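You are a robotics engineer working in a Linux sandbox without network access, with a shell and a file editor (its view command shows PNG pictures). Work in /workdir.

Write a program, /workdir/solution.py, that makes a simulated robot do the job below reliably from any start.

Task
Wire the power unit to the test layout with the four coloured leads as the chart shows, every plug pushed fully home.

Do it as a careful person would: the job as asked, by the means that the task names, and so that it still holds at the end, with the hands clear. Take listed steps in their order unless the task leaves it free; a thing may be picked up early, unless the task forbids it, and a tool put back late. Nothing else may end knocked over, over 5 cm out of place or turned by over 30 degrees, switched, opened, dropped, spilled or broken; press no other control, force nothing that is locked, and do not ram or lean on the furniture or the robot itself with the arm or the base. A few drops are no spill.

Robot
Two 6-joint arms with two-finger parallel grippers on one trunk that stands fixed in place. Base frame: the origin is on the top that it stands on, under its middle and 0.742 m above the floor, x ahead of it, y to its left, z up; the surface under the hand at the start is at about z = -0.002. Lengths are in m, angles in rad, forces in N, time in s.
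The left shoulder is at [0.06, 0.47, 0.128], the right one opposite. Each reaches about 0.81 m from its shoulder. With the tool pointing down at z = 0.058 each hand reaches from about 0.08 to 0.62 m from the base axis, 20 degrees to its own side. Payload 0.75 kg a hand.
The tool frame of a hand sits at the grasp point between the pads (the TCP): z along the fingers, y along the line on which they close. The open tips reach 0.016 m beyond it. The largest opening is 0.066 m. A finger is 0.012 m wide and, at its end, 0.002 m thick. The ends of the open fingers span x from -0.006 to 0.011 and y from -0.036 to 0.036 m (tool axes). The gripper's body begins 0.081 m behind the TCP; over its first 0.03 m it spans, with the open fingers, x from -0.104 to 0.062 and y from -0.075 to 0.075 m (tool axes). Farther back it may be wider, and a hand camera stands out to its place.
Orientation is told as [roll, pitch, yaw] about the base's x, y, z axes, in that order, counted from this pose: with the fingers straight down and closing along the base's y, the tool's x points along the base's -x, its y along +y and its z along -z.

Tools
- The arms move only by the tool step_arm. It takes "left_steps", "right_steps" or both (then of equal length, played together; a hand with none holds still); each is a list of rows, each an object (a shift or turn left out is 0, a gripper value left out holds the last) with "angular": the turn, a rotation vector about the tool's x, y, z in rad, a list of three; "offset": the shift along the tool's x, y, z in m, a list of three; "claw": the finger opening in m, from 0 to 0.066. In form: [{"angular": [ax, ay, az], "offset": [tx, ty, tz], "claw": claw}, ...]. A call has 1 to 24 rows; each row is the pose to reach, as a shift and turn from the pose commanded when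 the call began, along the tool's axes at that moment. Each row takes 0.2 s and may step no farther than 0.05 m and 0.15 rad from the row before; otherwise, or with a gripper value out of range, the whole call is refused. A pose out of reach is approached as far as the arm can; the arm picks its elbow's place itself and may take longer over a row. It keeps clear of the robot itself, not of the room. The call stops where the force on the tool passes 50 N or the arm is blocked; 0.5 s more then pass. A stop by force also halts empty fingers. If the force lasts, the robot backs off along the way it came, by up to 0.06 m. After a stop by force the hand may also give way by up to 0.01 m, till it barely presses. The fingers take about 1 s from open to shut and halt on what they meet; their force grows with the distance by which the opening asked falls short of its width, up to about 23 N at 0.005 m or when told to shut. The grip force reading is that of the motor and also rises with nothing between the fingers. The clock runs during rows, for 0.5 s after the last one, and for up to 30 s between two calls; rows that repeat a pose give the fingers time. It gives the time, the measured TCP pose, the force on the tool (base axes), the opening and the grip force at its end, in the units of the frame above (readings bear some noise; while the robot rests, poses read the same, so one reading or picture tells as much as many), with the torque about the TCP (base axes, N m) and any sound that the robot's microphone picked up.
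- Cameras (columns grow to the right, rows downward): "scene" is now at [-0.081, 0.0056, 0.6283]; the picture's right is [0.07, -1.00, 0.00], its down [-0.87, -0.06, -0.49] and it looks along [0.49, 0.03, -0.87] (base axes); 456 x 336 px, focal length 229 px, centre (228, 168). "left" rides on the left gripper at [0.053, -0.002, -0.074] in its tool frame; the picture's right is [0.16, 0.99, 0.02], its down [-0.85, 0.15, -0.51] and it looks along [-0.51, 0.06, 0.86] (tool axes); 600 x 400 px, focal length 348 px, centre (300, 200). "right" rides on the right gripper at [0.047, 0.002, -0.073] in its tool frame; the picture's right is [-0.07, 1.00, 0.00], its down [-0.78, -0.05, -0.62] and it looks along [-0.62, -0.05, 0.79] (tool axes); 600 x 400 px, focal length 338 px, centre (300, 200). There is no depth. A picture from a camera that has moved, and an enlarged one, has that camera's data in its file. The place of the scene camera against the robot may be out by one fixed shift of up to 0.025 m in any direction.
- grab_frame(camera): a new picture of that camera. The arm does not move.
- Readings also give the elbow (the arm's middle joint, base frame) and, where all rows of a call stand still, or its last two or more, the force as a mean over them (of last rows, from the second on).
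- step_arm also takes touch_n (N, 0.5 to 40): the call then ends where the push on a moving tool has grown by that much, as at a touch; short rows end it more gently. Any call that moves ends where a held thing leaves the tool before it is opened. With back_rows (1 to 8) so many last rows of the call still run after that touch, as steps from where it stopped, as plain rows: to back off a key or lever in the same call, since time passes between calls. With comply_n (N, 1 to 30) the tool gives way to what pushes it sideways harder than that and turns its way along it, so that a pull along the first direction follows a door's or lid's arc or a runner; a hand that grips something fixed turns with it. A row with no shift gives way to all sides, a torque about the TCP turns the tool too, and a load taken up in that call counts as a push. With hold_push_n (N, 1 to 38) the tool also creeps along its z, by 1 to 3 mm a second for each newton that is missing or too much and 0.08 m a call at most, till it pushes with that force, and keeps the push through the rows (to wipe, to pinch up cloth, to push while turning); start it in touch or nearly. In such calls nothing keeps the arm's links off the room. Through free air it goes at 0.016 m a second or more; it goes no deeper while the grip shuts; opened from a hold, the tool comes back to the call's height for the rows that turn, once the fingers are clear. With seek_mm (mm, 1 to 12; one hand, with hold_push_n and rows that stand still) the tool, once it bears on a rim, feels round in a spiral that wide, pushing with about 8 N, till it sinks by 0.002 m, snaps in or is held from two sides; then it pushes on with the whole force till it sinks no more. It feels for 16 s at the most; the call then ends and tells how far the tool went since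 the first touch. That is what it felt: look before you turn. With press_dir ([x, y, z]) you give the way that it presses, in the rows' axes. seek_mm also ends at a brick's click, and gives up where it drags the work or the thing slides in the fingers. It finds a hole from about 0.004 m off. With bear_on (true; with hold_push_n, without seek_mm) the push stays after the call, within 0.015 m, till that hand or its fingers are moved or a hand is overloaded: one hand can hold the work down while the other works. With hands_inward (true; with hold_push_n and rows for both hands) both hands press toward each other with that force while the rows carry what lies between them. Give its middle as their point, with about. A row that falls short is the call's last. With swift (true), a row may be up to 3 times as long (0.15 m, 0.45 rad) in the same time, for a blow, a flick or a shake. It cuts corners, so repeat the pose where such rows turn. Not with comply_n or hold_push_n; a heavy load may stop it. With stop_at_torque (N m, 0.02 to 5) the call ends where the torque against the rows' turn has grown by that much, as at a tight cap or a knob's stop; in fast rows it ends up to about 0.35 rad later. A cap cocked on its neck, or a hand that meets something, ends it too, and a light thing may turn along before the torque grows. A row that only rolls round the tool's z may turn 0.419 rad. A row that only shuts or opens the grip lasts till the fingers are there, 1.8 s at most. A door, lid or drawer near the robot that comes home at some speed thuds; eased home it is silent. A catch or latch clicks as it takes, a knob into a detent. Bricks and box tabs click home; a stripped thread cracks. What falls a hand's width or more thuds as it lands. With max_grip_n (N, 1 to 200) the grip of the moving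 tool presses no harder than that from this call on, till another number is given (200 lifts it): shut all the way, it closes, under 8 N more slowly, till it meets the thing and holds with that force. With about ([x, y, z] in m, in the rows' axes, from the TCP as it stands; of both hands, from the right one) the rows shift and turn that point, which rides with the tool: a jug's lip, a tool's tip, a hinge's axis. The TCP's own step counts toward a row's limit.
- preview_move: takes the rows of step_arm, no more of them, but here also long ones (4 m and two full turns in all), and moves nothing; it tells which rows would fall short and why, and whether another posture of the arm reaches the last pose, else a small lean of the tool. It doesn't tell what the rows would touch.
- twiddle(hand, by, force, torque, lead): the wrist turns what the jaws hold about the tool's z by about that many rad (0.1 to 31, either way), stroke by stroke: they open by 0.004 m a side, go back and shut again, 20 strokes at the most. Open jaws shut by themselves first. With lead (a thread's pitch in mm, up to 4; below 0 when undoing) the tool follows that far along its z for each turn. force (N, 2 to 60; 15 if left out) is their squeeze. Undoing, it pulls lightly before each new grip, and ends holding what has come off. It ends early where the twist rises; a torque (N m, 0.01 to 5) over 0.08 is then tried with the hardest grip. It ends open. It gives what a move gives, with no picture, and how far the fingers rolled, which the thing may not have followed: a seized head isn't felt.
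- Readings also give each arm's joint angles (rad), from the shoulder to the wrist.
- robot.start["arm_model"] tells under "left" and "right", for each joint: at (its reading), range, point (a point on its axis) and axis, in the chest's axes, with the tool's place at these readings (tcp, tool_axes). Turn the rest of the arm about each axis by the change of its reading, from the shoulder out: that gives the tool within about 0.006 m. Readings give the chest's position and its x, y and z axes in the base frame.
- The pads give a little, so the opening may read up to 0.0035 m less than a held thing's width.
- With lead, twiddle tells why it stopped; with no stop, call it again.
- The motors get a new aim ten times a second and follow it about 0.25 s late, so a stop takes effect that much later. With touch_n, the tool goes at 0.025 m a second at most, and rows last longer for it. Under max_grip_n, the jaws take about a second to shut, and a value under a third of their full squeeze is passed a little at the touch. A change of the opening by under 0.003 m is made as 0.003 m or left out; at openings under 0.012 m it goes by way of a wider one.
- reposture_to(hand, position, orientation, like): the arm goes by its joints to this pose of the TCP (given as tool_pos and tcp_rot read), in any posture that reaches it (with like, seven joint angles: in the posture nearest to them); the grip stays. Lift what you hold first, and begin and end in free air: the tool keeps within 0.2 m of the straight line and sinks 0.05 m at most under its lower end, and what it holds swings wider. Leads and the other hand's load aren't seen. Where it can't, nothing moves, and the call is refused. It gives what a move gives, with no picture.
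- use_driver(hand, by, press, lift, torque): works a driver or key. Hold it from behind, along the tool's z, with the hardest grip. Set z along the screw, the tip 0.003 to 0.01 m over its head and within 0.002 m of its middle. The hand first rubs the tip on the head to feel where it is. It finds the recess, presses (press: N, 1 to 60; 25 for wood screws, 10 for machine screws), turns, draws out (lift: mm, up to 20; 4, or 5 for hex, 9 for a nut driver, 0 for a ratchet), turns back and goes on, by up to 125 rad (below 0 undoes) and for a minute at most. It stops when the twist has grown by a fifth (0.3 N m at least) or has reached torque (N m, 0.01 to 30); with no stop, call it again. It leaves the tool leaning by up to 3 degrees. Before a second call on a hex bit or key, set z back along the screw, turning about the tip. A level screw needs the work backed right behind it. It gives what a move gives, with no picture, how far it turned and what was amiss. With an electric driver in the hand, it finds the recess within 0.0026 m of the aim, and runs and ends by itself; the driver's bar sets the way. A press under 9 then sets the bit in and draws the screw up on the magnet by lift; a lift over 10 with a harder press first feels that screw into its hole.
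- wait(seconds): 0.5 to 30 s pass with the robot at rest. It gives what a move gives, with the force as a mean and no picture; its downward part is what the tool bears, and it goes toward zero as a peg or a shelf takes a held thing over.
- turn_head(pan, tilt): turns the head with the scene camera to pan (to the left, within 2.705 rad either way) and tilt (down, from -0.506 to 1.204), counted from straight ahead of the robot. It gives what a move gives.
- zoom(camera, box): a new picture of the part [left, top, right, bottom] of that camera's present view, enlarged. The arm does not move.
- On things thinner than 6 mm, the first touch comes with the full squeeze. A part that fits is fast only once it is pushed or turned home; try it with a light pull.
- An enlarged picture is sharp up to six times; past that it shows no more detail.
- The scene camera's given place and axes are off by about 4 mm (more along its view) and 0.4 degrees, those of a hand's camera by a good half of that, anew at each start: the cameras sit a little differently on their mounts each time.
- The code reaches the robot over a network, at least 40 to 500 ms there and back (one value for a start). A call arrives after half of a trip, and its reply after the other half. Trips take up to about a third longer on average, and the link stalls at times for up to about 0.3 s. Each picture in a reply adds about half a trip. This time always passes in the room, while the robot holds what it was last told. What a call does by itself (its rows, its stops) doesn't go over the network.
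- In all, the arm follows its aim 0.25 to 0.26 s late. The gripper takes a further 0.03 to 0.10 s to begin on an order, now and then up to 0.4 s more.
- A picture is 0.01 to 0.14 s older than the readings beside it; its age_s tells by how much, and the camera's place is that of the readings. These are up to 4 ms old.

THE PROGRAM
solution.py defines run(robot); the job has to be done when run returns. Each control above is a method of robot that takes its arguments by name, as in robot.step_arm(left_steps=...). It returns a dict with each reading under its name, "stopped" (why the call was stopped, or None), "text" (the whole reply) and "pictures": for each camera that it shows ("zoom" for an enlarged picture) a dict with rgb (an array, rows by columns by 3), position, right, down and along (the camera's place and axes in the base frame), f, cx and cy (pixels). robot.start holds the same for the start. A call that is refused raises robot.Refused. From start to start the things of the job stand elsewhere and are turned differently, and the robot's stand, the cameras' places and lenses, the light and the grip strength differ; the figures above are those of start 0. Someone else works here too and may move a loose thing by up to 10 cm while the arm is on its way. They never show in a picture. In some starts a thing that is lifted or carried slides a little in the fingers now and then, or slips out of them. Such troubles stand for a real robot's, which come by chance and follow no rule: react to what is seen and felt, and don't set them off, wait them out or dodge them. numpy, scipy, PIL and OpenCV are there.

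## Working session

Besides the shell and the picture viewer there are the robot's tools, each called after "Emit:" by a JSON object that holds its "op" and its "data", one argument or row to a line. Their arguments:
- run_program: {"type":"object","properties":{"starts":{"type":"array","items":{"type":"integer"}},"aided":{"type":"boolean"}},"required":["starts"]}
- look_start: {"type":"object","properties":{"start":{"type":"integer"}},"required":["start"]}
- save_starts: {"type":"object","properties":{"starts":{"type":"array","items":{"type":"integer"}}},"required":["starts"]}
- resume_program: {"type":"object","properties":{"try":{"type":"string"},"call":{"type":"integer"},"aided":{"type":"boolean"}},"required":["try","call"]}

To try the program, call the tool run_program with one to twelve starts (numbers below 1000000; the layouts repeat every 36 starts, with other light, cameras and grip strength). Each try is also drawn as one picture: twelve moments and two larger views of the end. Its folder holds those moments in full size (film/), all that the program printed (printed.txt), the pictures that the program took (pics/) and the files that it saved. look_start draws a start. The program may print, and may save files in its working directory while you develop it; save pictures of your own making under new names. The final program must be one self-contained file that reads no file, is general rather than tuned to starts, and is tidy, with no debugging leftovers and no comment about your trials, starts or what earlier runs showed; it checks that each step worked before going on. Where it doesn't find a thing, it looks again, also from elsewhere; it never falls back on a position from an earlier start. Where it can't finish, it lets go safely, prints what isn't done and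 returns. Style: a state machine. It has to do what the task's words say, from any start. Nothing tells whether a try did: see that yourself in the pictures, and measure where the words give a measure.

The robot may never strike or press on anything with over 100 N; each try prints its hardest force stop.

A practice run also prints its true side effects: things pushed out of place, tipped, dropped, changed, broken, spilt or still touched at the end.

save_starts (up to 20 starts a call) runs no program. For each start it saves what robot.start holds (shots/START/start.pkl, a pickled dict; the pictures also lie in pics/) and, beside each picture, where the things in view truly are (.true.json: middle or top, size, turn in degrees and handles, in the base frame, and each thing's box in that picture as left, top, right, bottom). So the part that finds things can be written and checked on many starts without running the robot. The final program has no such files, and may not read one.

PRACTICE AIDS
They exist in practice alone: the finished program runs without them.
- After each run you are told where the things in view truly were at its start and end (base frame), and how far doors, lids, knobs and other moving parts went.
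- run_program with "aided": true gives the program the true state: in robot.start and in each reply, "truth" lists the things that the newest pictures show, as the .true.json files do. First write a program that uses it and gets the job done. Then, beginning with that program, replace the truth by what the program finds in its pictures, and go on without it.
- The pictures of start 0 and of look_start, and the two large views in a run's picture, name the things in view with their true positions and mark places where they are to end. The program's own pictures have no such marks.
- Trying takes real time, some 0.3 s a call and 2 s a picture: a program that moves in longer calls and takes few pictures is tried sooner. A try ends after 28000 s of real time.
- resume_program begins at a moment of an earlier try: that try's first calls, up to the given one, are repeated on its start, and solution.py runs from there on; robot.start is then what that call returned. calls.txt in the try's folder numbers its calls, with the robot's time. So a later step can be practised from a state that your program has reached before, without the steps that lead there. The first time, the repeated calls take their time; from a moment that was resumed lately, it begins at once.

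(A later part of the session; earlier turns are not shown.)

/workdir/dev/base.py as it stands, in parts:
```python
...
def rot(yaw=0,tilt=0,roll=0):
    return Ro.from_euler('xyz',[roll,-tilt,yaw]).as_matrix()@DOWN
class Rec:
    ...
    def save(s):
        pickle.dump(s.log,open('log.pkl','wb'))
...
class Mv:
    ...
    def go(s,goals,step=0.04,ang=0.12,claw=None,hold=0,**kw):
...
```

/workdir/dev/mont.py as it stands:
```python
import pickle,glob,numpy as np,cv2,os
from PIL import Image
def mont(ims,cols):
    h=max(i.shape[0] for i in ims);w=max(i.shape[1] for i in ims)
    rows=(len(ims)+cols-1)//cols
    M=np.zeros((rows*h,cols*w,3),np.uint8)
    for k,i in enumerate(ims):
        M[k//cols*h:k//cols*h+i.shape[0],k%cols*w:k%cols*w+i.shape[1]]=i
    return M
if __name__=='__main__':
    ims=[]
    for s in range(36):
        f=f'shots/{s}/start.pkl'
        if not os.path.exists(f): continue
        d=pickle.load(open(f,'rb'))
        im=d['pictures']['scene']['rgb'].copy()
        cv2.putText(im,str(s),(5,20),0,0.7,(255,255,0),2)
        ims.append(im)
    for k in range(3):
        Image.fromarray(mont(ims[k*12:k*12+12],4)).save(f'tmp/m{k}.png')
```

```bash
cd /workdir; ls -la runs/004_start0 runs/004_start0/pics runs/004_start0/film; cut -c1-420 runs/004_start0/printed.txt; cut -c1-200 runs/004_start0/calls.txt
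```

```text
runs/004_start0:
total 8064
drwxr-xr-x 4 agent agent    4096 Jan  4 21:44 .
drwxr-xr-x 4 agent agent    4096 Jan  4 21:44 ..
-rw-r--r-- 1 agent agent     207 Jan  1  1970 calls.txt
drwxr-xr-x 2 agent agent    4096 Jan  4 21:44 film
-rw-r--r-- 1 agent agent 1016810 Jan  1  1970 film.png
-rw-r--r-- 1 agent agent 7196156 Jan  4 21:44 log.pkl
drwxr-xr-x 2 agent agent    4096 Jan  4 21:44 pics
-rw-r--r-- 1 agent agent   13784 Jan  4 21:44 printed.txt
-rw-r--r-- 1 agent agent    3683 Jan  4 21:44 solution.py

runs/004_start0/film:
total 2848
drwxr-xr-x 2 agent agent   4096 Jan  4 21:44 .
drwxr-xr-x 4 agent agent   4096 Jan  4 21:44 ..
-rw-r--r-- 1 agent agent 268864 Jan  1  1970 00_0s.png
-rw-r--r-- 1 agent agent 268864 Jan  1  1970 01_0s.png
-rw-r--r-- 1 agent agent 203775 Jan  1  1970 02_5s.png
-rw-r--r-- 1 agent agent 203775 Jan  1  1970 03_5s.png
-rw-r--r-- 1 agent agent 203775 Jan  1  1970 04_5s.png
-rw-r--r-- 1 agent agent 203775 Jan  1  1970 05_5s.png
-rw-r--r-- 1 agent agent 256735 Jan  1  1970 06_10s.png
-rw-r--r-- 1 agent agent 256735 Jan  1  1970 07_10s.png
-rw-r--r-- 1 agent agent 256735 Jan  1  1970 08_10s.png
-rw-r--r-- 1 agent agent 256735 Jan  1  1970 09_10s.png
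-rw-r--r-- 1 agent agent 254311 Jan  1  1970 10_11s.png
-rw-r--r-- 1 agent agent 254311 Jan  1  1970 11_11s.png

runs/004_start0/pics:
total 3396
drwxr-xr-x 2 agent agent   4096 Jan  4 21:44 .
drwxr-xr-x 4 agent agent   4096 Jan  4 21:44 ..
-rw-r--r-- 1 agent agent    197 Jan  1  1970 000_left.json
-rw-r--r-- 1 agent agent 391218 Jan  1  1970 000_left.png
-rw-r--r-- 1 agent agent    199 Jan  1  1970 000_right.json
-rw-r--r-- 1 agent agent 339091 Jan  1  1970 000_right.png
-rw-r--r-- 1 agent agent    196 Jan  1  1970 000_scene.json
-rw-r--r-- 1 agent agent 220418 Jan  1  1970 000_scene.png
-rw-r--r-- 1 agent agent    196 Jan  1  1970 003_zoom.json
-rw-r--r-- 1 agent agent 374017 Jan  1  1970 003_zoom.png
-rw-r--r-- 1 agent agent    197 Jan  1  1970 004_zoom.json
-rw-r--r-- 1 agent agent 318850 Jan  1  1970 004_zoom.png
-rw-r--r-- 1 agent agent    198 Jan  1  1970 007_zoom.json
-rw-r--r-- 1 agent agent 373045 Jan  1  1970 007_zoom.png
-rw-r--r-- 1 agent agent    197 Jan  1  1970 008_zoom.json
-rw-r--r-- 1 agent agent 306016 Jan  1  1970 008_zoom.png
-rw-r--r-- 1 agent agent    197 Jan  1  1970 010_zoom.json
-rw-r--r-- 1 agent agent 358498 Jan  1  1970 010_zoom.png
-rw-r--r-- 1 agent agent    201 Jan  1  1970 011_zoom.json
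-rw-r--r-- 1 agent agent 290169 Jan  1  1970 011_zoom.png
-rw-r--r-- 1 agent agent    198 Jan  1  1970 012_scene.json
-rw-r--r-- 1 agent agent 216914 Jan  1  1970 012_scene.png
-rw-r--r-- 1 agent agent    198 Jan  1  1970 013_zoom.json
-rw-r--r-- 1 agent agent 219116 Jan  1  1970 013_zoom.png
1 step_arm real 1.0 t 1.9 stopped None []
    left cmd [0.25 0.3  0.2 ] err mm [ 0.6 -0.9 -1.8] deg [-0.11  0.17  0.03] F [0.8, -1.6, 0.2] w 0.0659 0.0 q [0.599, -0.176, 0.0, 1.897, 0.173, 1.672, 0.593]
    right cmd [ 0.25 -0.22  0.2 ] err mm [ 0.6  2.9 -0.2] deg [-0.27  0.23 -0.03] F [0.7, 2.4, 0.2] w 0.0659 0.0 q [0.792, -0.002, 0.0, 1.7, 0.213, 1.663, 0.789]
t: 1.9
left_tool_pos: [0.2506, 0.2991, 0.1982]
left_tcp_rot: [-0.002, 0.303, 0.0]
left_force: [0.8, -1.6, 0.2]
left_torque: [0.03, 0.01, 0.05]
left_grip_width: 0.0659
left_grasp_force: 0.0
left_joint angles: [0.599, -0.176, 0.0, 1.897, 0.173, 1.672, 0.593]
left_elbow: [0.0651, 0.4659, 0.4338]
right_tool_pos: [0.2506, -0.2171, 0.1998]
right_tcp_rot: [-0.005, 0.304, -0.002]
right_force: [0.7, 2.4, 0.2]
right_torque: [-0.03, 0.0, -0.04]
right_grip_width: 0.0659
right_grasp_force: 0.0
right_joint angles: [0.792, -0.002, 0.0, 1.7, 0.213, 1.663, 0.789]
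right_elbow: [0.1009, -0.428, 0.4283]
left joints allow a turn about the tool's z of: [3.491, -2.443]
right joints allow a turn about the tool's z of: [2.269, -3.84]
chest position: [0.0001, 0.0002, 0.1279]
chest axes: [[1.0, 0.0, 0.0], [0.0, 1.0, 0.0], [0.0, 0.0, 1.0]]
head pan, tilt: [0.07, 1.054]
dict_keys(['stopped', 'text', 't', 'left_tool_pos', 'left_tcp_rot', 'left_force', 'left_torque', 'left_grip_width', 'left_grasp_force', 'left_joint angles', 'left_elbow', 'right_tool_pos', 'right_tcp_rot', 'right_force', 'right_torque', 'right_grip_width', 'right_grasp_force', 'right_joint angles', 'right_elbow', "left joints allow a turn about the tool's z of", "right joints allow a turn about the tool's z of", 'che
[{'name': 'red lead', 'centre': [0.217, -0.02, 0.002], 'corners': [[0.222, -0.288, 0.004], [0.222, -0.288, 0.004], [0.27, 0.233, 0.004], [0.27, 0.233, 0.004]], 'top_z': 0.004}, {'name': 'red plug', 'centre': [0.284, 0.25, 0.004], 'size': [0.013, 0.013, 0.047], 'yaw': 62.0, 'tilt': 90, 'foot_top_z': [-0.002, 0.011]}, {'name': 'red plug', 'centre': [0.215, -0.308, 0.004], 'size': [0.013, 0.013, 0.047], 'yaw': 143.0, 't
2 step_arm real 1.0 t 3.8 stopped None []
    left cmd [0.28 0.25 0.1 ] err mm [ 0.2 -0.9  4.5] deg [-0.88 -0.    0.3 ] F [0.2, -0.6, 0.5] w 0.0659 0.1 q [0.934, -0.18, 0.0, 2.229, -0.293, 0.92, 1.101]
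    right cmd [ 0.28 -0.08  0.1 ] err mm [-0.8 -4.9  2.1] deg [-0.38  0.46 -0.  ] F [-0.8, -2.3, -0.2] w 0.0659 0.0 q [1.175, 0.276, 0.0, 1.662, -0.302, 1.114, 1.293]
[{'name': 'red lead', 'centre': [0.217, -0.02, 0.002], 'corners': [[0.222, -0.288, 0.004], [0.222, -0.288, 0.004], [0.27, 0.233, 0.004], [0.27, 0.233, 0.004]], 'top_z': 0.004}, {'name': 'red plug', 'centre': [0.284, 0.25, 0.004], 'size': [0.013, 0.013, 0.047], 'yaw': 62.0, 'tilt': 90, 'foot_top_z': [-0.002, 0.011]}, {'name': 'red plug', 'centre': [0.215, -0.308, 0.004], 'size': [0.013, 0.013, 0.047], 'yaw': 143.0, 't
3 zoom real 0.6 t None stopped None ['zoom']
2.00 times; it has an f, cx and cy of its own
{'position': array([0.207 , 0.248 , 0.1586]), 'right': array([-0.1562,  0.9839, -0.0871]), 'down': array([0.6529, 0.1691, 0.7382]), 'along': array([ 0.7411,  0.0584, -0.6688]), 'f': 696.3, 'cx': 300.0, 'cy': 300.0, 'age_s': 0.03, 'rgb': (400, 600, 3)}
4 zoom real 0.5 t None stopped None ['zoom']
5 step_arm real 0.7 t 5.4 stopped None []
    left cmd [0.32 0.25 0.06] err mm [-4.4  0.   0.7] deg [-0.28  0.29  0.43] F [-0.9, 1.0, -0.6] w 0.0659 0.0 q [0.838, -0.021, 0.0, 2.225, -0.314, 0.761, 1.054]
    right cmd [ 0.32 -0.08  0.06] err mm [-4.  -3.6  2.1] deg [-0.27  0.29 -0.2 ] F [-0.9, -1.3, 0.0] w 0.0659 0.0 q [1.098, 0.377, 0.0, 1.649, -0.314, 1.005, 1.255]
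[{'name': 'red lead', 'centre': [0.217, -0.02, 0.002], 'corners': [[0.222, -0.288, 0.004], [0.222, -0.288, 0.004], [0.27, 0.233, 0.004], [0.27, 0.233, 0.004]], 'top_z': 0.004}, {'name': 'red plug', 'centre': [0.284, 0.25, 0.004], 'size': [0.013, 0.013, 0.047], 'yaw': 62.0, 'tilt': 90, 'foot_top_z': [-0.002, 0.011]}, {'name': 'red plug', 'centre': [0.215, -0.308, 0.004], 'size': [0.013, 0.013, 0.047], 'yaw': 143.0, 't
6 zoom real 0.6 t None stopped None ['zoom']
{'position': array([0.2422, 0.2479, 0.115 ]), 'right': array([-0.1574,  0.9845, -0.0766]), 'down': array([0.6598, 0.1627, 0.7336]), 'along': array([ 0.7347,  0.0649, -0.6753]), 'f': 696.3, 'cx': 300.0, 'cy': 240.0, 'age_s': 0.028, 'rgb': (400, 600, 3)}
7 zoom real 0.4 t None stopped None ['zoom']
8 step_arm real 1.9 t 9.6 stopped None []
    left cmd [0.284 0.25  0.06 ] err mm [-2.9 -0.2  0.1] deg [-0.14  0.28 -1.03] F [-1.4, 2.0, -1.3] w 0.0659 0.0 q [0.78, 0.012, 0.0, 2.15, 0.007, 0.979, 1.607]
    right cmd [ 0.288 -0.24   0.06 ] err mm [ 1.   3.3 -2.3] deg [0.13 0.1  1.15] F [0.8, 2.8, -0.4] w 0.0659 0.1 q [0.794, 0.059, 0.0, 2.1, 0.003, 0.983, 2.471]
9 zoom real 0.4 t None stopped None ['zoom']
10 zoom real 0.5 t None stopped None ['zoom']
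11 grab_frame real 0.4 t None stopped None ['scene']
taken
12 zoom real 0.4 t None stopped None ['zoom']
13 preview_move real 0.3 t None stopped None []
{'stopped': None, 'text': 'left hand would fall short: row 2, 3 (row 2: joint 6 at its end (1 is at the shoulder); short by 0.002 m and 1.047 rad; another posture of the arm reaches the last pose)', 'left hand would fall short': 'row 2, 3 (row 2: joint 6 at its end (1 is at the shoulder); short by 0.002 m and 1.047 rad; another posture of the arm reaches the last pose)', 'truth': [{'name': 'red lead', 'centre': [0.21
1 1.9 s step_arm
2 3.8 s step_arm
3 4.0 s zoom
4 4.3 s zoom
5 5.4 s step_arm
6 5.6 s zoom
7 5.9 s zoom
8 9.6 s step_arm
9 9.8 s zoom
10 10.0 s zoom
11 10.3 s grab_frame
12 10.6 s zoom
13 10.8 s preview_move
```

View /workdir/runs/004_start0/film.png

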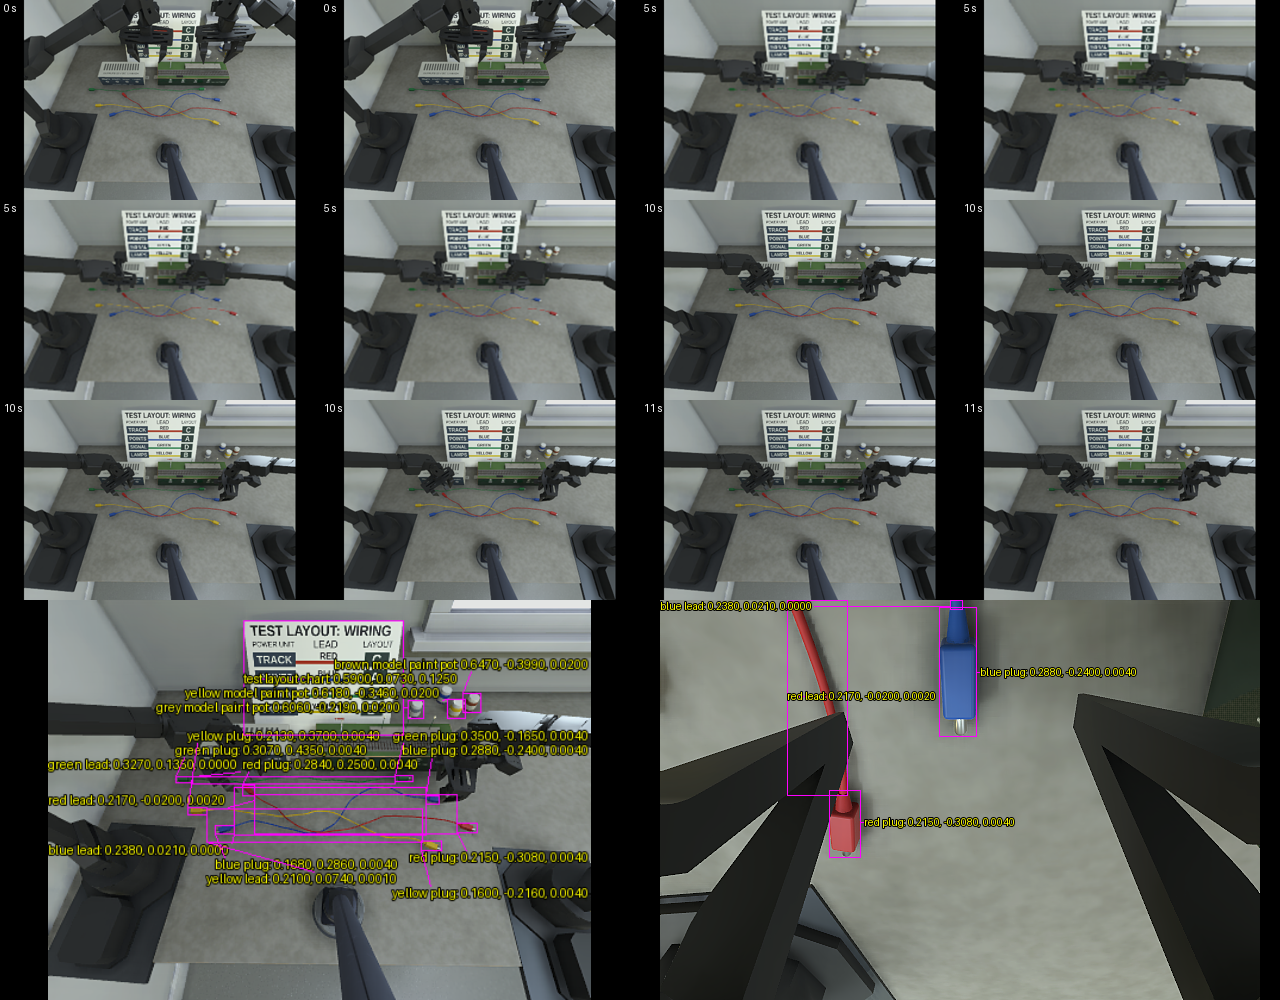

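```bash
cd /workdir && cat > dev/mm.py <<'E'
import sys
from mont import *
# usage: mm.py cols scale files...
cols=int(sys.argv[1]); sc=float(sys.argv[2]); ims=[]
for f in sys.argv[3:]:
    im=np.array(Image.open(f).convert('RGB'))
    if os.environ.get('ROT'): im=im[::-1,::-1].copy()
    im=cv2.resize(im,None,fx=sc,fy=sc,interpolation=cv2.INTER_AREA if sc<1 else cv2.INTER_CUBIC)
    cv2.putText(im,os.path.basename(f)[:-4],(3,14),0,0.5,(255,255,0),1)
    ims.append(im)
Image.fromarray(mont(ims,cols)).save('/workdir/tmp/m.png')
E
python3 dev/mm.py 3 1 runs/004_start0/pics/0{03,04,07,08,10,11}_zoom.png
```

```text
(no output)
```

View /workdir/tmp/m.png

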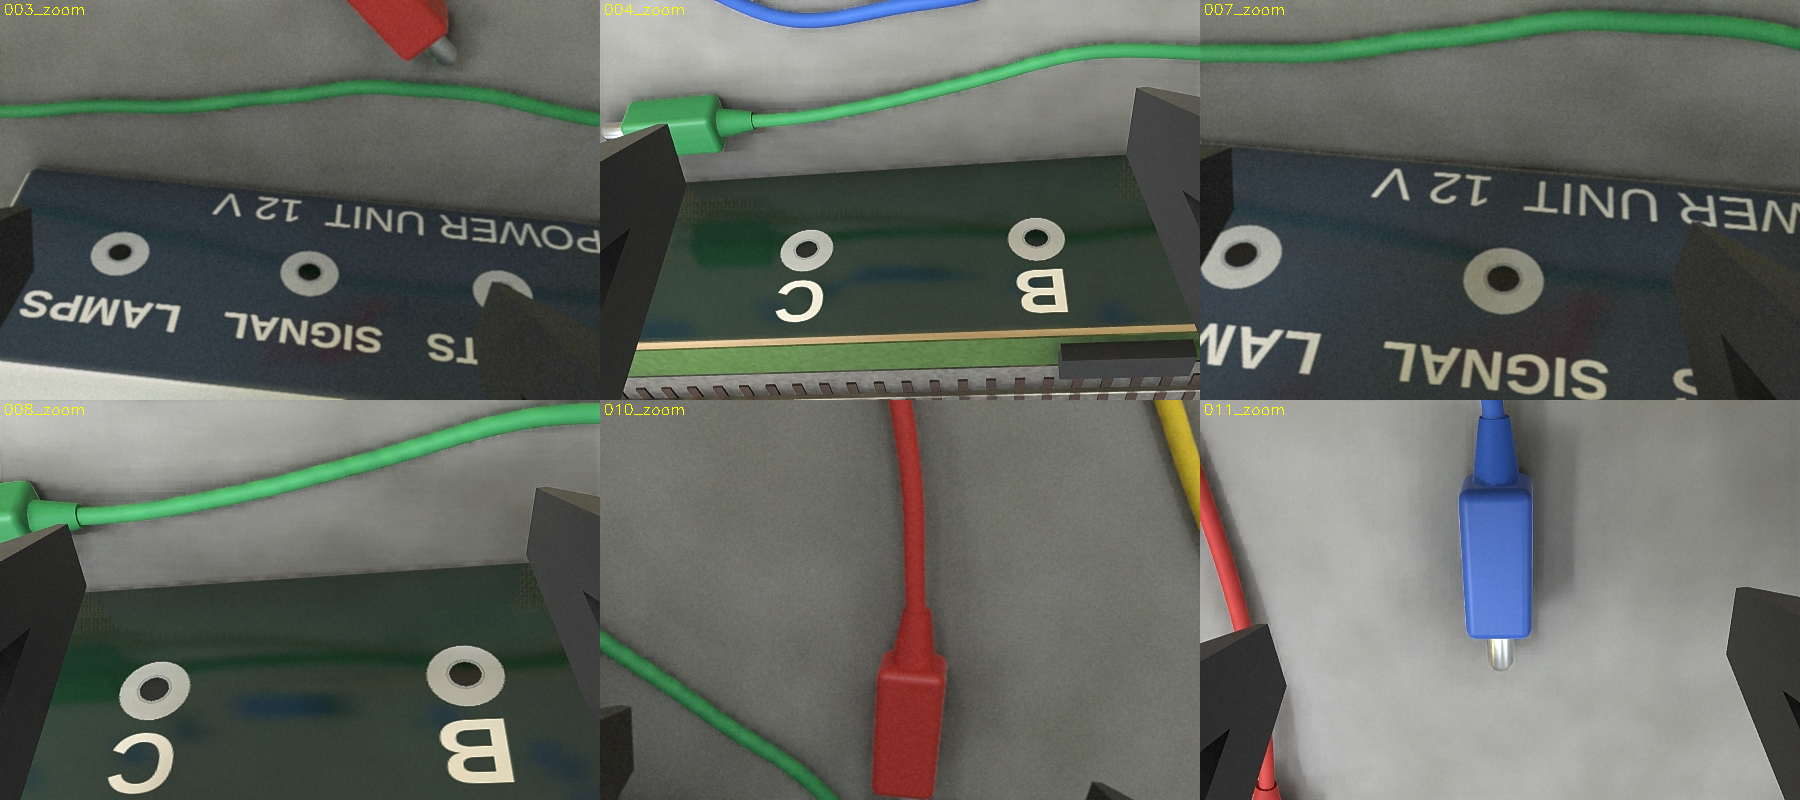

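```bash
cd /workdir && cat >> dev/base.py <<'E'
class Kin:
    def __init__(s,start,h):
        m=start['arm_model'][h]; k=[0,1,3,4,5,6]
        c=np.array(start['chest position'])
        s.at=np.array(m['at'])[k]; s.rng=np.array(m['range'])[k]
        s.pt=np.array(m['point'])[k]+[0,0,0.128]; s.ax=np.array(m['axis'])[k]; s.ax/=np.linalg.norm(s.ax,axis=1)[:,None]
        s.p=np.array(m['tcp'])+[0,0,0.128]; s.R=Ro.from_matrix(np.array(m['tool_axes']).T).as_matrix()
    def fk(s,q,full=False):
        R=np.eye(3);t=np.zeros(3);A=[];P=[]
        Rs=Ro.from_rotvec(s.ax*(q-s.at)[:,None]).as_matrix()
        for i in range(6):
            A.append(R@s.ax[i]);P.append(R@s.pt[i]+t)
            t=t+R@(s.pt[i]-Rs[i]@s.pt[i]);R=R@Rs[i]
        p=R@s.p+t
        if full:
            A=np.array(A);P=np.array(P)
            return p,R@s.R,np.vstack([np.cross(A,p-P).T,A.T]),A,P
        return p,R@s.R
    def ik(s,p,R,q):
        q=np.array(q,float)
        for _ in range(40):
            p1,R1,J,_,_=s.fk(q,True)
            e=np.r_[p-p1,Ro.from_matrix(R@R1.T).as_rotvec()]
            d=np.linalg.solve(J.T@J+1e-6*np.eye(6),J.T@e)
            q+=d*min(1,0.4/max(1e-9,abs(d).max()))
            if abs(d).max()<1e-7:break
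        return q
def jq(o,h): return np.array(o[h+'_joint angles'])[[0,1,3,4,5,6]]
E
cat dev/base.py > solution.py; cat >> solution.py <<'E'
def run(robot):
    r=Rec(robot); m=Mv(r)
    rg=np.random.default_rng(1)
    K={h:Kin(robot.start,h) for h in ('left','right')}
    cm=[]
    try:
        for k in range(30):
            g={}
            y=rg.uniform(0.18,0.42)
            for h,yy in (('left',y),('right',y-rg.uniform(0.38,0.5))):
                g[h]=(np.array([rg.uniform(0.22,0.33),yy,rg.uniform(0.07,0.2)]),rot(rg.uniform(-0.5,0.5)-(yy-0.1),rg.uniform(0.0,0.6),rg.uniform(-0.15,0.15)))
            m.go(g,hold=2); cm.append((len(r.log)-1,dict(m.cmd)))
            r.grab_frame(camera='left');r.grab_frame(camera='right')
        o=m.go({'left':(np.array([0.32,0.27,0.06]),rot(0,0.4)),'right':(np.array([0.32,-0.08,0.06]),rot(0,0.4))})
        r.zoom(camera='scene',box=[100,60,250,200])
        r.zoom(camera='scene',box=[200,60,350,200])
        r.zoom(camera='scene',box=[130,0,350,150])
        q0={h:K[h].ik(*m.cmd[h],jq(o,h)) for h in K}
        for a in [0.02,0.016,0.012,0.008,0.004,0,-0.004,-0.008,-0.012,-0.016,-0.02,-0.03,-0.02,-0.016,-0.012,-0.008,-0.004,0,0.004,0.008,0.012,0.012,0.016,0.02,0.03]:
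            m.go({h:K[h].fk(q0[h]+a*np.array([1,1,-1,1,1,1])) for h in K}); cm.append((len(r.log)-1,dict(m.cmd)))
            r.grab_frame(camera='left');r.grab_frame(camera='right')
    finally:
        r.log.append(('cmds',{},cm))
        r.save()
        print('.'*3000)
E
```

```text
(no output)
```

Emit:
{"op": "run_program", "data": {
  "starts": [0,10,24]
}}

```text
start 0: the program ran to its end; ended at 114 s after 169 calls; force stops 0; side effects: wr yellow lead is still touched; picture: runs/005_start0/film.png
truly, at the start (base frame, m): red lead middle [0.217, -0.02, 0.002]; red plug middle [0.284, 0.25, 0.004], turned 62.0 degrees; red plug middle [0.215, -0.308, 0.004], turned 143.0 degrees; blue lead middle [0.238, 0.021, 0.0]; blue plug middle [0.168, 0.286, 0.004], turned 49.0 degrees; blue plug middle [0.288, -0.24, 0.004], turned 51.0 degrees; green lead middle [0.327, 0.135, 0.0]; green plug middle [0.307, 0.435, 0.004], turned -4.0 degrees; green plug middle [0.35, -0.165, 0.004], turned -175.0 degrees; yellow lead middle [0.21, 0.074, 0.001]; yellow plug middle [0.213, 0.37, 0.004], turned 47.0 degrees; yellow plug middle [0.16, -0.216, 0.004], turned 119.0 degrees; test layout chart middle [0.59, 0.073, 0.125], turned -86.0 degrees
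truly, at the end (base frame, m): red lead middle [0.215, -0.019, 0.002]; red plug middle [0.284, 0.251, 0.004], turned 58.0 degrees; red plug middle [0.215, -0.308, 0.004], turned 146.0 degrees; blue lead middle [0.238, 0.021, 0.0]; blue plug middle [0.168, 0.286, 0.004], turned 51.0 degrees; blue plug middle [0.288, -0.24, 0.004], turned 52.0 degrees; green lead middle [0.327, 0.135, 0.0]; green plug middle [0.307, 0.435, 0.004], turned -4.0 degrees; green plug middle [0.35, -0.165, 0.004], turned -175.0 degrees; yellow lead middle [0.206, 0.075, 0.001]; yellow plug middle [0.213, 0.373, 0.004], turned -30.0 degrees; yellow plug middle [0.159, -0.219, 0.004], turned 119.0 degrees; test layout chart middle [0.59, 0.073, 0.125], turned -86.0 degrees; grey model paint pot middle [0.606, -0.219, 0.02], turned 86.0 degrees
...............................................................................................................................................................................................................................................................................................................................................................................................................................................................................................................................................................................................................................................................................................................................................................................................................................................................................................................................................................................................................................................................................................................................................................................................................................................................................................................................................................................................................................................................................................................................................................................................................................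....................................................................................................................................................................................................................................................................................................................................................................................................................................................................................................................................................................................................................................................................................................................................................................................................................................................................................................................................................................

start 10: the program ran to its end; ended at 147 s after 169 calls; force stops 1, the hardest at 62 N; side effects: wr red lead is still touched; picture: runs/005_start10/film.png
truly, at the start (base frame, m): red lead middle [0.274, -0.006, -0.002]; red plug middle [0.296, 0.287, 0.002], turned 28.0 degrees; red plug middle [0.288, -0.305, 0.002], turned 158.0 degrees; blue lead middle [0.201, -0.012, -0.002]; blue plug middle [0.177, 0.26, 0.002], turned 169.0 degrees; blue plug middle [0.259, -0.287, 0.002], turned 18.0 degrees; green lead middle [0.32, 0.056, -0.002]; green plug middle [0.348, 0.341, 0.002], turned 108.0 degrees; green plug middle [0.37, -0.21, 0.002], turned 51.0 degrees; yellow lead middle [0.236, 0.123, -0.001]; yellow plug middle [0.265, 0.417, 0.002], turned 19.0 degrees; yellow plug middle [0.269, -0.169, 0.002], turned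 112.0 degrees; test layout chart middle [0.621, 0.083, 0.132], turned -89.0 degrees; grey model paint pot middle [0.676, -0.223, 0.019], turned 82.0 degrees; yellow model paint pot middle [0.632, -0.33, 0.019], turned -61.0 degrees
truly, at the end (base frame, m): red lead middle [0.261, 0.057, 0.0]; red plug middle [0.306, 0.314, 0.002], turned 46.0 degrees; red plug middle [0.285, -0.233, 0.002], turned 49.0 degrees; blue lead middle [0.201, -0.012, -0.002]; blue plug middle [0.177, 0.26, 0.002], turned 169.0 degrees; blue plug middle [0.259, -0.287, 0.002], turned 15.0 degrees; green lead middle [0.32, 0.056, -0.002]; green plug middle [0.348, 0.341, 0.002], turned 108.0 degrees; yellow lead middle [0.234, 0.123, -0.001]; yellow plug middle [0.269, -0.169, 0.002], turned 106.0 degrees; test layout chart middle [0.621, 0.083, 0.132], turned -89.0 degrees; grey model paint pot middle [0.676, -0.223, 0.019], turned 82.0 degrees
...............................................................................................................................................................................................................................................................................................................................................................................................................................................................................................................................................................................................................................................................................................................................................................................................................................................................................................................................................................................................................................................................................................................................................................................................................................................................................................................................................................................................................................................................................................................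....................................................................................................................................................................................................................................................................................................................................................................................................................................................................................................................................................................................................................................................................................................................................................................................................................................................................................................................................................................................................................................................................................

start 24: the program ran to its end; ended at 125 s after 169 calls; force stops 0; side effects: none; picture: runs/005_start24/film.png
truly, at the start (base frame, m): red lead middle [0.304, 0.012, 0.003]; red plug middle [0.338, 0.299, 0.006], turned -123.0 degrees; red plug middle [0.284, -0.271, 0.006], turned 59.0 degrees; blue lead middle [0.102, 0.129, 0.002]; green lead middle [0.283, 0.169, 0.002]; green plug middle [0.372, 0.415, 0.006], turned 98.0 degrees; yellow lead middle [0.19, 0.142, 0.002]; yellow plug middle [0.309, 0.396, 0.006], turned 1.0 degrees; test layout chart middle [0.603, 0.102, 0.127], turned -96.0 degrees; brown model paint pot middle [0.574, -0.394, 0.022], turned -122.0 degrees; yellow model paint pot middle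 [0.581, -0.347, 0.022], turned -90.0 degrees
truly, at the end (base frame, m): red lead middle [0.304, 0.012, 0.003]; red plug middle [0.338, 0.299, 0.006], turned -123.0 degrees; red plug middle [0.284, -0.271, 0.006], turned 59.0 degrees; blue lead middle [0.102, 0.129, 0.002]; green lead middle [0.283, 0.169, 0.002]; green plug middle [0.372, 0.415, 0.006], turned 98.0 degrees; yellow lead middle [0.19, 0.142, 0.002]; grey model paint pot middle [0.575, -0.243, 0.022], turned 43.0 degrees; test layout chart middle [0.603, 0.102, 0.127], turned -96.0 degrees; yellow model paint pot middle [0.581, -0.347, 0.022], turned -90.0 degrees; blue model paint pot middle [0.627, -0.305, 0.022], turned -30.0 degrees; brown model paint pot middle [0.574, -0.394, 0.022], turned -122.0 degrees
.....................................................................................................................................................................................................................................................................................................................................................................................................................................................................................................................................................................................................................................................................................................................................................................................................................................................................................................................................................................................................................................................................................................................................................................................................................................................................................................................................................................................................................................................................................................................................................................................................................................................................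..............................................................................................................................................................................................................................................................................................................................................................................................................................................................................................................................................................................................................................................................................................................................................................................................................................................................................................................................
```

```bash
cd /workdir; grep -v grab_frame runs/005_start10/printed.txt | grep -v "stopped None" | cut -c1-330 | awk 'NR<=64' | sed 's/w 0.06[0-9]* [0-9.]*//' | head -64
```

```text
    left cmd [0.2359 0.3028 0.1933] err mm [ 2.1 -1.  -0. ] deg [-0.4   0.1   0.47] F [1.7, -1.5, 1.2]  q [0.927, -0.494, 0.0, 2.182, -0.218, 1.29, 0.6]
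    right cmd [ 0.265  -0.1912  0.1414] err mm [ 2.3 -0.2  0.2] deg [-0.1   0.14 -0.05] F [0.7, 2.3, -0.3]  q [1.178, -0.072, 0.0, 2.019, -0.487, 1.133, 1.553]
    left cmd [0.2534 0.2591 0.129 ] err mm [ 0.6 -1.1  4. ] deg [-0.72 -0.46 -0.04] F [-0.4, -0.5, 0.4]  q [0.817, -0.351, 0.0, 2.279, 0.023, 0.942, 0.269]
    right cmd [ 0.2489 -0.2155  0.1675] err mm [-0.8  1.9 -0. ] deg [-0.03 -0.34 -0.01] F [0.2, 2.7, -0.4]  q [1.031, -0.297, 0.0, 2.122, -0.175, 1.03, 0.983]
    left cmd [0.2795 0.4108 0.106 ] err mm [ 1.1 -1.4  0.5] deg [-0.8  -0.12 -0.19] F [1.6, 0.0, 0.1]  q [-0.059, -0.667, 0.0, 2.679, 0.571, 0.747, -1.059]
    right cmd [ 0.2327 -0.0562  0.1511] err mm [ 2.1 -4.4  1.2] deg [-0.15 -0.33 -0.62] F [-1.1, -1.9, -0.9]  q [1.25, 0.099, 0.0, 1.754, -0.225, 0.956, 0.902]
    left cmd [0.2705 0.1895 0.0781] err mm [-0.   1.2  2.2] deg [ 0.17 -0.36 -0.3 ] F [0.2, 1.5, 0.0]  q [1.203, 0.021, 0.0, 2.164, -0.646, 0.922, 1.646]
    right cmd [ 0.2486 -0.2539  0.1792] err mm [-3.7  3.   0.3] deg [ 0.36 -0.32  0.05] F [0.5, 1.6, 0.5]  q [0.939, -0.422, 0.0, 2.185, -0.115, 1.073, 0.602]
    left cmd [0.2952 0.2155 0.1723] err mm [-3.7 -0.3 -5.8] deg [ 0.62  0.56 -0.06] F [-0.4, 0.1, -1.2]  q [0.911, -0.297, 0.0, 2.166, -0.182, 0.826, 0.555]
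    right cmd [ 0.229  -0.2629  0.1812] err mm [0.9 0.1 0.8] deg [ 0.39  0.03 -0.4 ] F [1.1, 1.2, 0.4]  q [0.99, -0.621, 0.0, 2.368, -0.182, 0.89, 0.354]
    left cmd [0.291  0.2458 0.1636] err mm [-2.5  1.  -0.4] deg [-0.2  -0.03 -0.71] F [-1.6, 1.9, -0.5]  q [0.833, -0.209, 0.0, 2.032, -0.105, 1.157, 1.038]
    right cmd [ 0.2903 -0.1351  0.1747] err mm [-2.1 -0.7  1.4] deg [-0.11 -0.37 -0.24] F [-1.7, -1.8, -0.2]  q [0.99, 0.105, 0.0, 1.616, -0.037, 1.333, 0.302]
    left cmd [0.2848 0.3947 0.0732] err mm [ 1.2 -2.7  0.9] deg [-0.44  0.08 -0.03] F [1.7, -0.2, -0.2]  q [0.606, -0.522, 0.0, 2.71, -0.623, 0.585, 0.976]
    right cmd [ 0.3174 -0.036   0.1558] err mm [ 2. -3.  1.] deg [ 0.01 -0.17 -0.19] F [-0.4, -3.2, -0.3]  q [1.21, 0.483, 0.0, 1.192, -0.473, 1.457, 1.403]
    left cmd [0.3108 0.3795 0.0914] err mm [-2.7 -1.4 -1.8] deg [-0.43  0.19 -0.13] F [-1.7, -1.1, -0.8]  q [0.389, -0.312, 0.0, 2.393, -0.059, 0.871, 0.021]
    right cmd [ 0.2396 -0.008   0.1215] err mm [ 1.6 -0.1  3.3] deg [-0.04 -0.51  0.26] F [0.1, -1.3, 0.8]  q [1.262, 0.532, 0.0, 1.152, -0.164, 1.491, 1.662]
    left cmd [0.2618 0.2054 0.1643] err mm [-0.5  3.2  0.8] deg [-0.12  0.04 -0.4 ] F [-1.2, 2.2, -0.8]  q [1.082, -0.089, 0.0, 1.913, -0.288, 1.314, 1.21]
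    right cmd [ 0.2895 -0.2506  0.1753] err mm [ 0.2  2.6 -0. ] deg [ 0.19  0.22 -0.46] F [0.5, 2.5, 0.8]  q [0.944, -0.232, 0.0, 2.037, -0.309, 1.176, 0.871]
    left cmd [0.2483 0.4191 0.0795] err mm [ 0.5 -4.4  1.8] deg [-0.92  0.02 -0.03] F [1.5, -0.2, 0.6]  q [0.145, -0.754, 0.0, 2.766, 0.218, 0.695, -0.538]
    right cmd [0.2342 0.0099 0.1189] err mm [ 0.1 -3.   0.6] deg [-0.51 -0.35 -0.05] F [-0.4, -3.2, -0.5]  q [1.375, 0.497, 0.0, 1.274, -0.414, 1.325, 1.459]
    left cmd [0.2999 0.3208 0.1175] err mm [-2.7 -0.3 -0.3] deg [-0.33  0.25 -0.07] F [-1.8, 0.4, 0.0]  q [0.513, -0.333, 0.0, 2.318, 0.087, 0.92, 0.182]
    right cmd [ 0.2424 -0.16    0.1069] err mm [-1.6  3.3 -2.1] deg [-0.31 -0.38 -0.19] F [1.4, 0.7, -0.7]  q [1.134, 0.023, 0.0, 1.981, -0.185, 1.035, 1.147]
    left cmd [0.307  0.4132 0.1687] err mm [ 0.7 -1.6 -0.1] deg [-0.67  0.12 -0.12] F [0.9, -0.8, 1.0]  q [0.304, -0.684, 0.0, 2.454, -0.124, 0.829, 0.161]
    right cmd [ 0.275  -0.0598  0.08  ] err mm [ 2.2 -1.6  2.9] deg [ 0.08 -0.47 -0.7 ] F [-0.5, -3.7, 0.7]  q [1.157, 0.438, 0.0, 1.454, -0.18, 1.278, 1.082]
    left cmd [0.2525 0.3015 0.1699] err mm [-1.   2.4 -0.4] deg [-0.24 -0.22 -0.26] F [-0.6, 1.2, -1.4]  q [0.845, -0.325, 0.0, 2.114, -0.168, 1.368, 0.705]
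    right cmd [ 0.2642 -0.1728  0.1084] err mm [-1.2  1.6 -2. ] deg [-0.11 -0.24 -0.  ] F [1.2, 2.5, 0.7]  q [0.955, 0.028, 0.0, 1.958, 0.042, 1.063, 0.312]
    left cmd [0.2455 0.2251 0.1794] err mm [0.9 1.2 3.8] deg [-0.4  -0.33  0.13] F [1.2, -0.3, 0.6]  q [1.243, -0.365, 0.0, 2.208, -0.592, 1.072, 1.253]
    right cmd [ 0.2963 -0.202   0.1378] err mm [-1.   1.8 -2. ] deg [-0.08  0.07  0.5 ] F [1.6, 1.7, -0.1]  q [0.892, -0.113, 0.0, 2.04, -0.082, 0.956, 0.792]
    left cmd [0.3034 0.2283 0.1168] err mm [-2.6  2.8 -0.3] deg [-0.13 -0.14  0.24] F [-0.9, 0.9, 0.0]  q [0.871, -0.101, 0.0, 2.089, -0.185, 0.986, 0.972]
    right cmd [ 0.2754 -0.2703  0.0722] err mm [2.2 1.5 0.5] deg [ 0.12 -0.26 -0.44] F [1.3, 0.9, -0.3]  q [1.011, -0.269, 0.0, 2.545, -0.805, 0.569, 1.3]
    left cmd [0.243  0.3596 0.1877] err mm [0.9 0.2 0.1] deg [-0.5  -0.31  0.01] F [1.4, -0.5, 0.8]  q [0.661, -0.621, 0.0, 2.274, -0.136, 1.288, -0.042]
    right cmd [ 0.2488 -0.0736  0.1804] err mm [-0.5 -3.7  0.1] deg [ 0.06 -0.24 -0.59] F [-0.1, -1.8, -0.8]  q [1.3, 0.073, 0.0, 1.719, -0.447, 1.091, 1.178]
    left cmd [0.2229 0.267  0.1281] err mm [-1.4 -1.   4.4] deg [-0.35 -0.54 -0.04] F [0.1, 0.6, 0.6]  q [0.97, -0.469, 0.0, 2.381, -0.113, 0.929, 0.71]
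    right cmd [ 0.2445 -0.2042  0.1431] err mm [-1.1  2.4 -0.6] deg [-0.17 -0.09  0.42] F [0.3, 1.6, -0.1]  q [1.201, -0.246, 0.0, 2.206, -0.475, 0.942, 1.229]
    left cmd [0.2862 0.3867 0.1074] err mm [-3.2 -2.9 -0.6] deg [-0.6  -0.13 -0.09] F [-1.9, 0.5, -0.6]  q [0.295, -0.433, 0.0, 2.426, 0.108, 0.967, 0.227]
    right cmd [ 0.3259 -0.0812  0.1402] err mm [-2.5 -3.7  0.3] deg [ 0.23 -0.04 -0.28] F [-1.6, -2.5, -1.4]  q [1.031, 0.208, 0.0, 1.63, -0.166, 1.023, 0.644]
    left cmd [0.2942 0.1881 0.1442] err mm [-2.4  5.6 -0.5] deg [0.19 0.11 0.06] F [-0.7, 1.3, -1.1]  q [0.979, -0.251, 0.0, 2.243, -0.332, 0.634, 0.735]
    right cmd [ 0.2761 -0.2143  0.0887] err mm [-0.6  1.6 -1.4] deg [-0.06  0.08 -0.1 ] F [2.3, 1.4, -0.6]  q [0.974, -0.024, 0.0, 2.105, -0.206, 0.97, 0.562]
    left cmd [0.2411 0.191  0.1398] err mm [-0.1  3.  -0.7] deg [ 0.27 -0.37 -0.25] F [-0.2, 1.9, 0.0]  q [1.332, -0.113, 0.0, 2.126, -0.656, 1.138, 1.511]
    right cmd [ 0.3076 -0.2099  0.1573] err mm [ 1.  -0.1 -1.2] deg [-0.03  0.21 -0.27] F [1.8, 0.7, 0.9]  q [0.976, -0.244, 0.0, 2.19, -0.456, 0.756, 0.632]
    left cmd [0.2303 0.2083 0.1479] err mm [-2.   0.7 -5.2] deg [0.65 0.05 0.21] F [0.1, -0.3, -1.2]  q [1.035, -0.211, 0.0, 2.101, -0.063, 1.101, 0.709]
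    right cmd [ 0.2307 -0.2149  0.1663] err mm [-0.4 -2.8 -3. ] deg [-0.65 -0.4   0.14] F [0.8, 0.1, -0.5]  q [1.21, -0.272, 0.0, 2.131, -0.394, 1.145, 0.904]
    left cmd [0.2372 0.2831 0.1201] err mm [ 1.8 -4.5  2.1] deg [ 0.   -0.28  0.02] F [0.9, -1.3, 0.3]  q [0.761, -0.29, 0.0, 2.243, 0.084, 1.133, 0.061]
    right cmd [ 0.2656 -0.1792  0.1302] err mm [-2.5 -2.   2.5] deg [ 0.15 -0.32 -0.34] F [-0.3, -1.8, 0.2]  q [1.077, -0.045, 0.0, 1.97, -0.236, 1.108, 0.525]
    left cmd [0.2302 0.3783 0.1952] err mm [ 0.7 -1.3 -1.4] deg [-0.65  0.06 -0.31] F [0.2, -0.8, 0.4]  q [0.473, -0.714, 0.0, 2.304, 0.024, 1.318, 0.428]
    right cmd [ 0.2625 -0.0091  0.1141] err mm [ 2.2 -3.2  1.1] deg [-0.41 -0.13  0.09] F [-0.4, -2.9, -0.1]  q [1.257, 0.468, 0.0, 1.311, -0.281, 1.286, 0.853]
    left cmd [0.2328 0.4024 0.0847] err mm [ 2.  -2.6  3.7] deg [-0.93 -0.33  0.04] F [-0.4, -0.6, 0.9]  q [0.415, -0.51, 0.0, 2.532, -0.037, 1.054, 0.096]
    right cmd [ 0.2878 -0.0522  0.0742] err mm [ 1.6  1.2 -4.3] deg [-0.77 -0.12 -0.13] F [1.4, 2.8, -0.9]  q [1.154, 0.265, 0.0, 1.848, -0.351, 0.621, 0.906]
    left cmd [0.238  0.3409 0.0731] err mm [2.4 0.4 2.2] deg [-0.56  0.12  0.48] F [1.9, -0.5, 0.6]  q [0.635, -0.689, 0.0, 2.805, -0.042, 0.443, 0.014]
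    right cmd [ 0.3242 -0.1223  0.1154] err mm [-1.3 -0.8  1.2] deg [ 0.18  0.04 -0.14] F [-1.4, -2.1, -0.5]  q [0.97, 0.309, 0.0, 1.532, -0.108, 1.314, 0.525]
76 step_arm real 0.8 t 79.9 stopped stopped in row 3 (left hand): the arm was blocked; the commanded pose is now the measured one []
    left cmd [0.2813 0.2465 0.1349] err mm [-39.1  92.6 -59. ] deg [-10.64  -9.12 -24.35] F [0.9, -1.0, -0.6]  q [0.686, -0.665, 0.0, 2.782, -0.154, 0.469, 0.211]
    right cmd [ 0.2704 -0.1995  0.1789] err mm [ 48.7  69.7 -62.6] deg [-8.14  9.41 31.62] F [-2.0, -1.4, 0.3]  q [0.972, 0.284, 0.0, 1.571, -0.115, 1.299, 0.579]
    left cmd [0.2639 0.3289 0.1931] err mm [-13.1  99.2 -78.8] deg [-11.38  -9.04 -24.32] F [0.1, -0.9, -1.3]  q [-0.407, -0.663, 0.0, 2.662, 0.688, 1.112, -1.23]
    right cmd [ 0.2257 -0.0811  0.0975] err mm [-12.9  15.5 -58.5] deg [-7.9   9.36 32.47] F [0.7, -0.9, 1.2]  q [1.429, 0.408, 0.0, 1.744, -0.565, 1.079, 1.332]
    left cmd [0.2904 0.2678 0.076 ] err mm [-28.   76.9 -57.9] deg [-11.12  -8.67 -24.16] F [-0.7, 0.2, 0.8]  q [0.342, -0.192, 0.0, 2.611, 0.461, 0.6, -1.058]
    right cmd [ 0.2834 -0.1192  0.1747] err mm [  3.   64.4 -73.1] deg [-8.4   9.58 32.06] F [-2.2, -2.9, -0.6]  q [1.065, 0.457, 0.0, 1.347, 0.016, 1.361, 0.506]
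    left cmd [0.3087 0.359  0.1781] err mm [ -3.1  76.  -74.1] deg [-11.3   -8.44 -24.29] F [-1.6, -0.9, -0.4]  q [-0.353, -0.298, 0.0, 2.459, 0.721, 1.101, -1.759]
    right cmd [ 0.2468 -0.0362  0.1342] err mm [-34.5  27.1 -68.7] deg [-8.21  9.03 32.26] F [0.3, -0.3, 0.6]  q [1.286, 0.487, 0.0, 1.426, -0.093, 1.183, 0.586]
    left cmd [0.2506 0.2312 0.1886] err mm [-49.7 118.7 -63.4] deg [-10.85  -9.03 -24.44] F [1.2, 0.3, 1.0]  q [0.417, -0.841, 0.0, 2.639, 0.318, 1.002, -0.262]
    right cmd [ 0.2734 -0.2423  0.1189] err mm [ 66.1  69.8 -62.1] deg [-8.41 10.17 31.71] F [1.6, 1.7, -0.8]  q [0.873, 0.244, 0.0, 1.85, -0.141, 0.963, -0.066]
91 step_arm real 4.6 t 95.6 stopped stopped in row 5 (left hand): the force on the tool passed its limit at 62 N (the readings are from after the stop); the commanded pose is now the measured one []
    left cmd [0.32 0.27 0.06] err mm [-29.2  59.3 -40.7] deg [-10.51  -9.75 -26.69] F [-10.3, 3.7, 9.5]  q [0.454, -0.218, 0.0, 2.786, 1.836, 0.131, -1.784]
    right cmd [ 0.32 -0.08  0.06] err mm [ -7.8  53.5 -45. ] deg [-6.05  6.81 31.1 ] F [2.2, 4.3, 3.5]  q [1.131, 0.559, 0.0, 1.51, -0.251, 0.906, 0.71]
```

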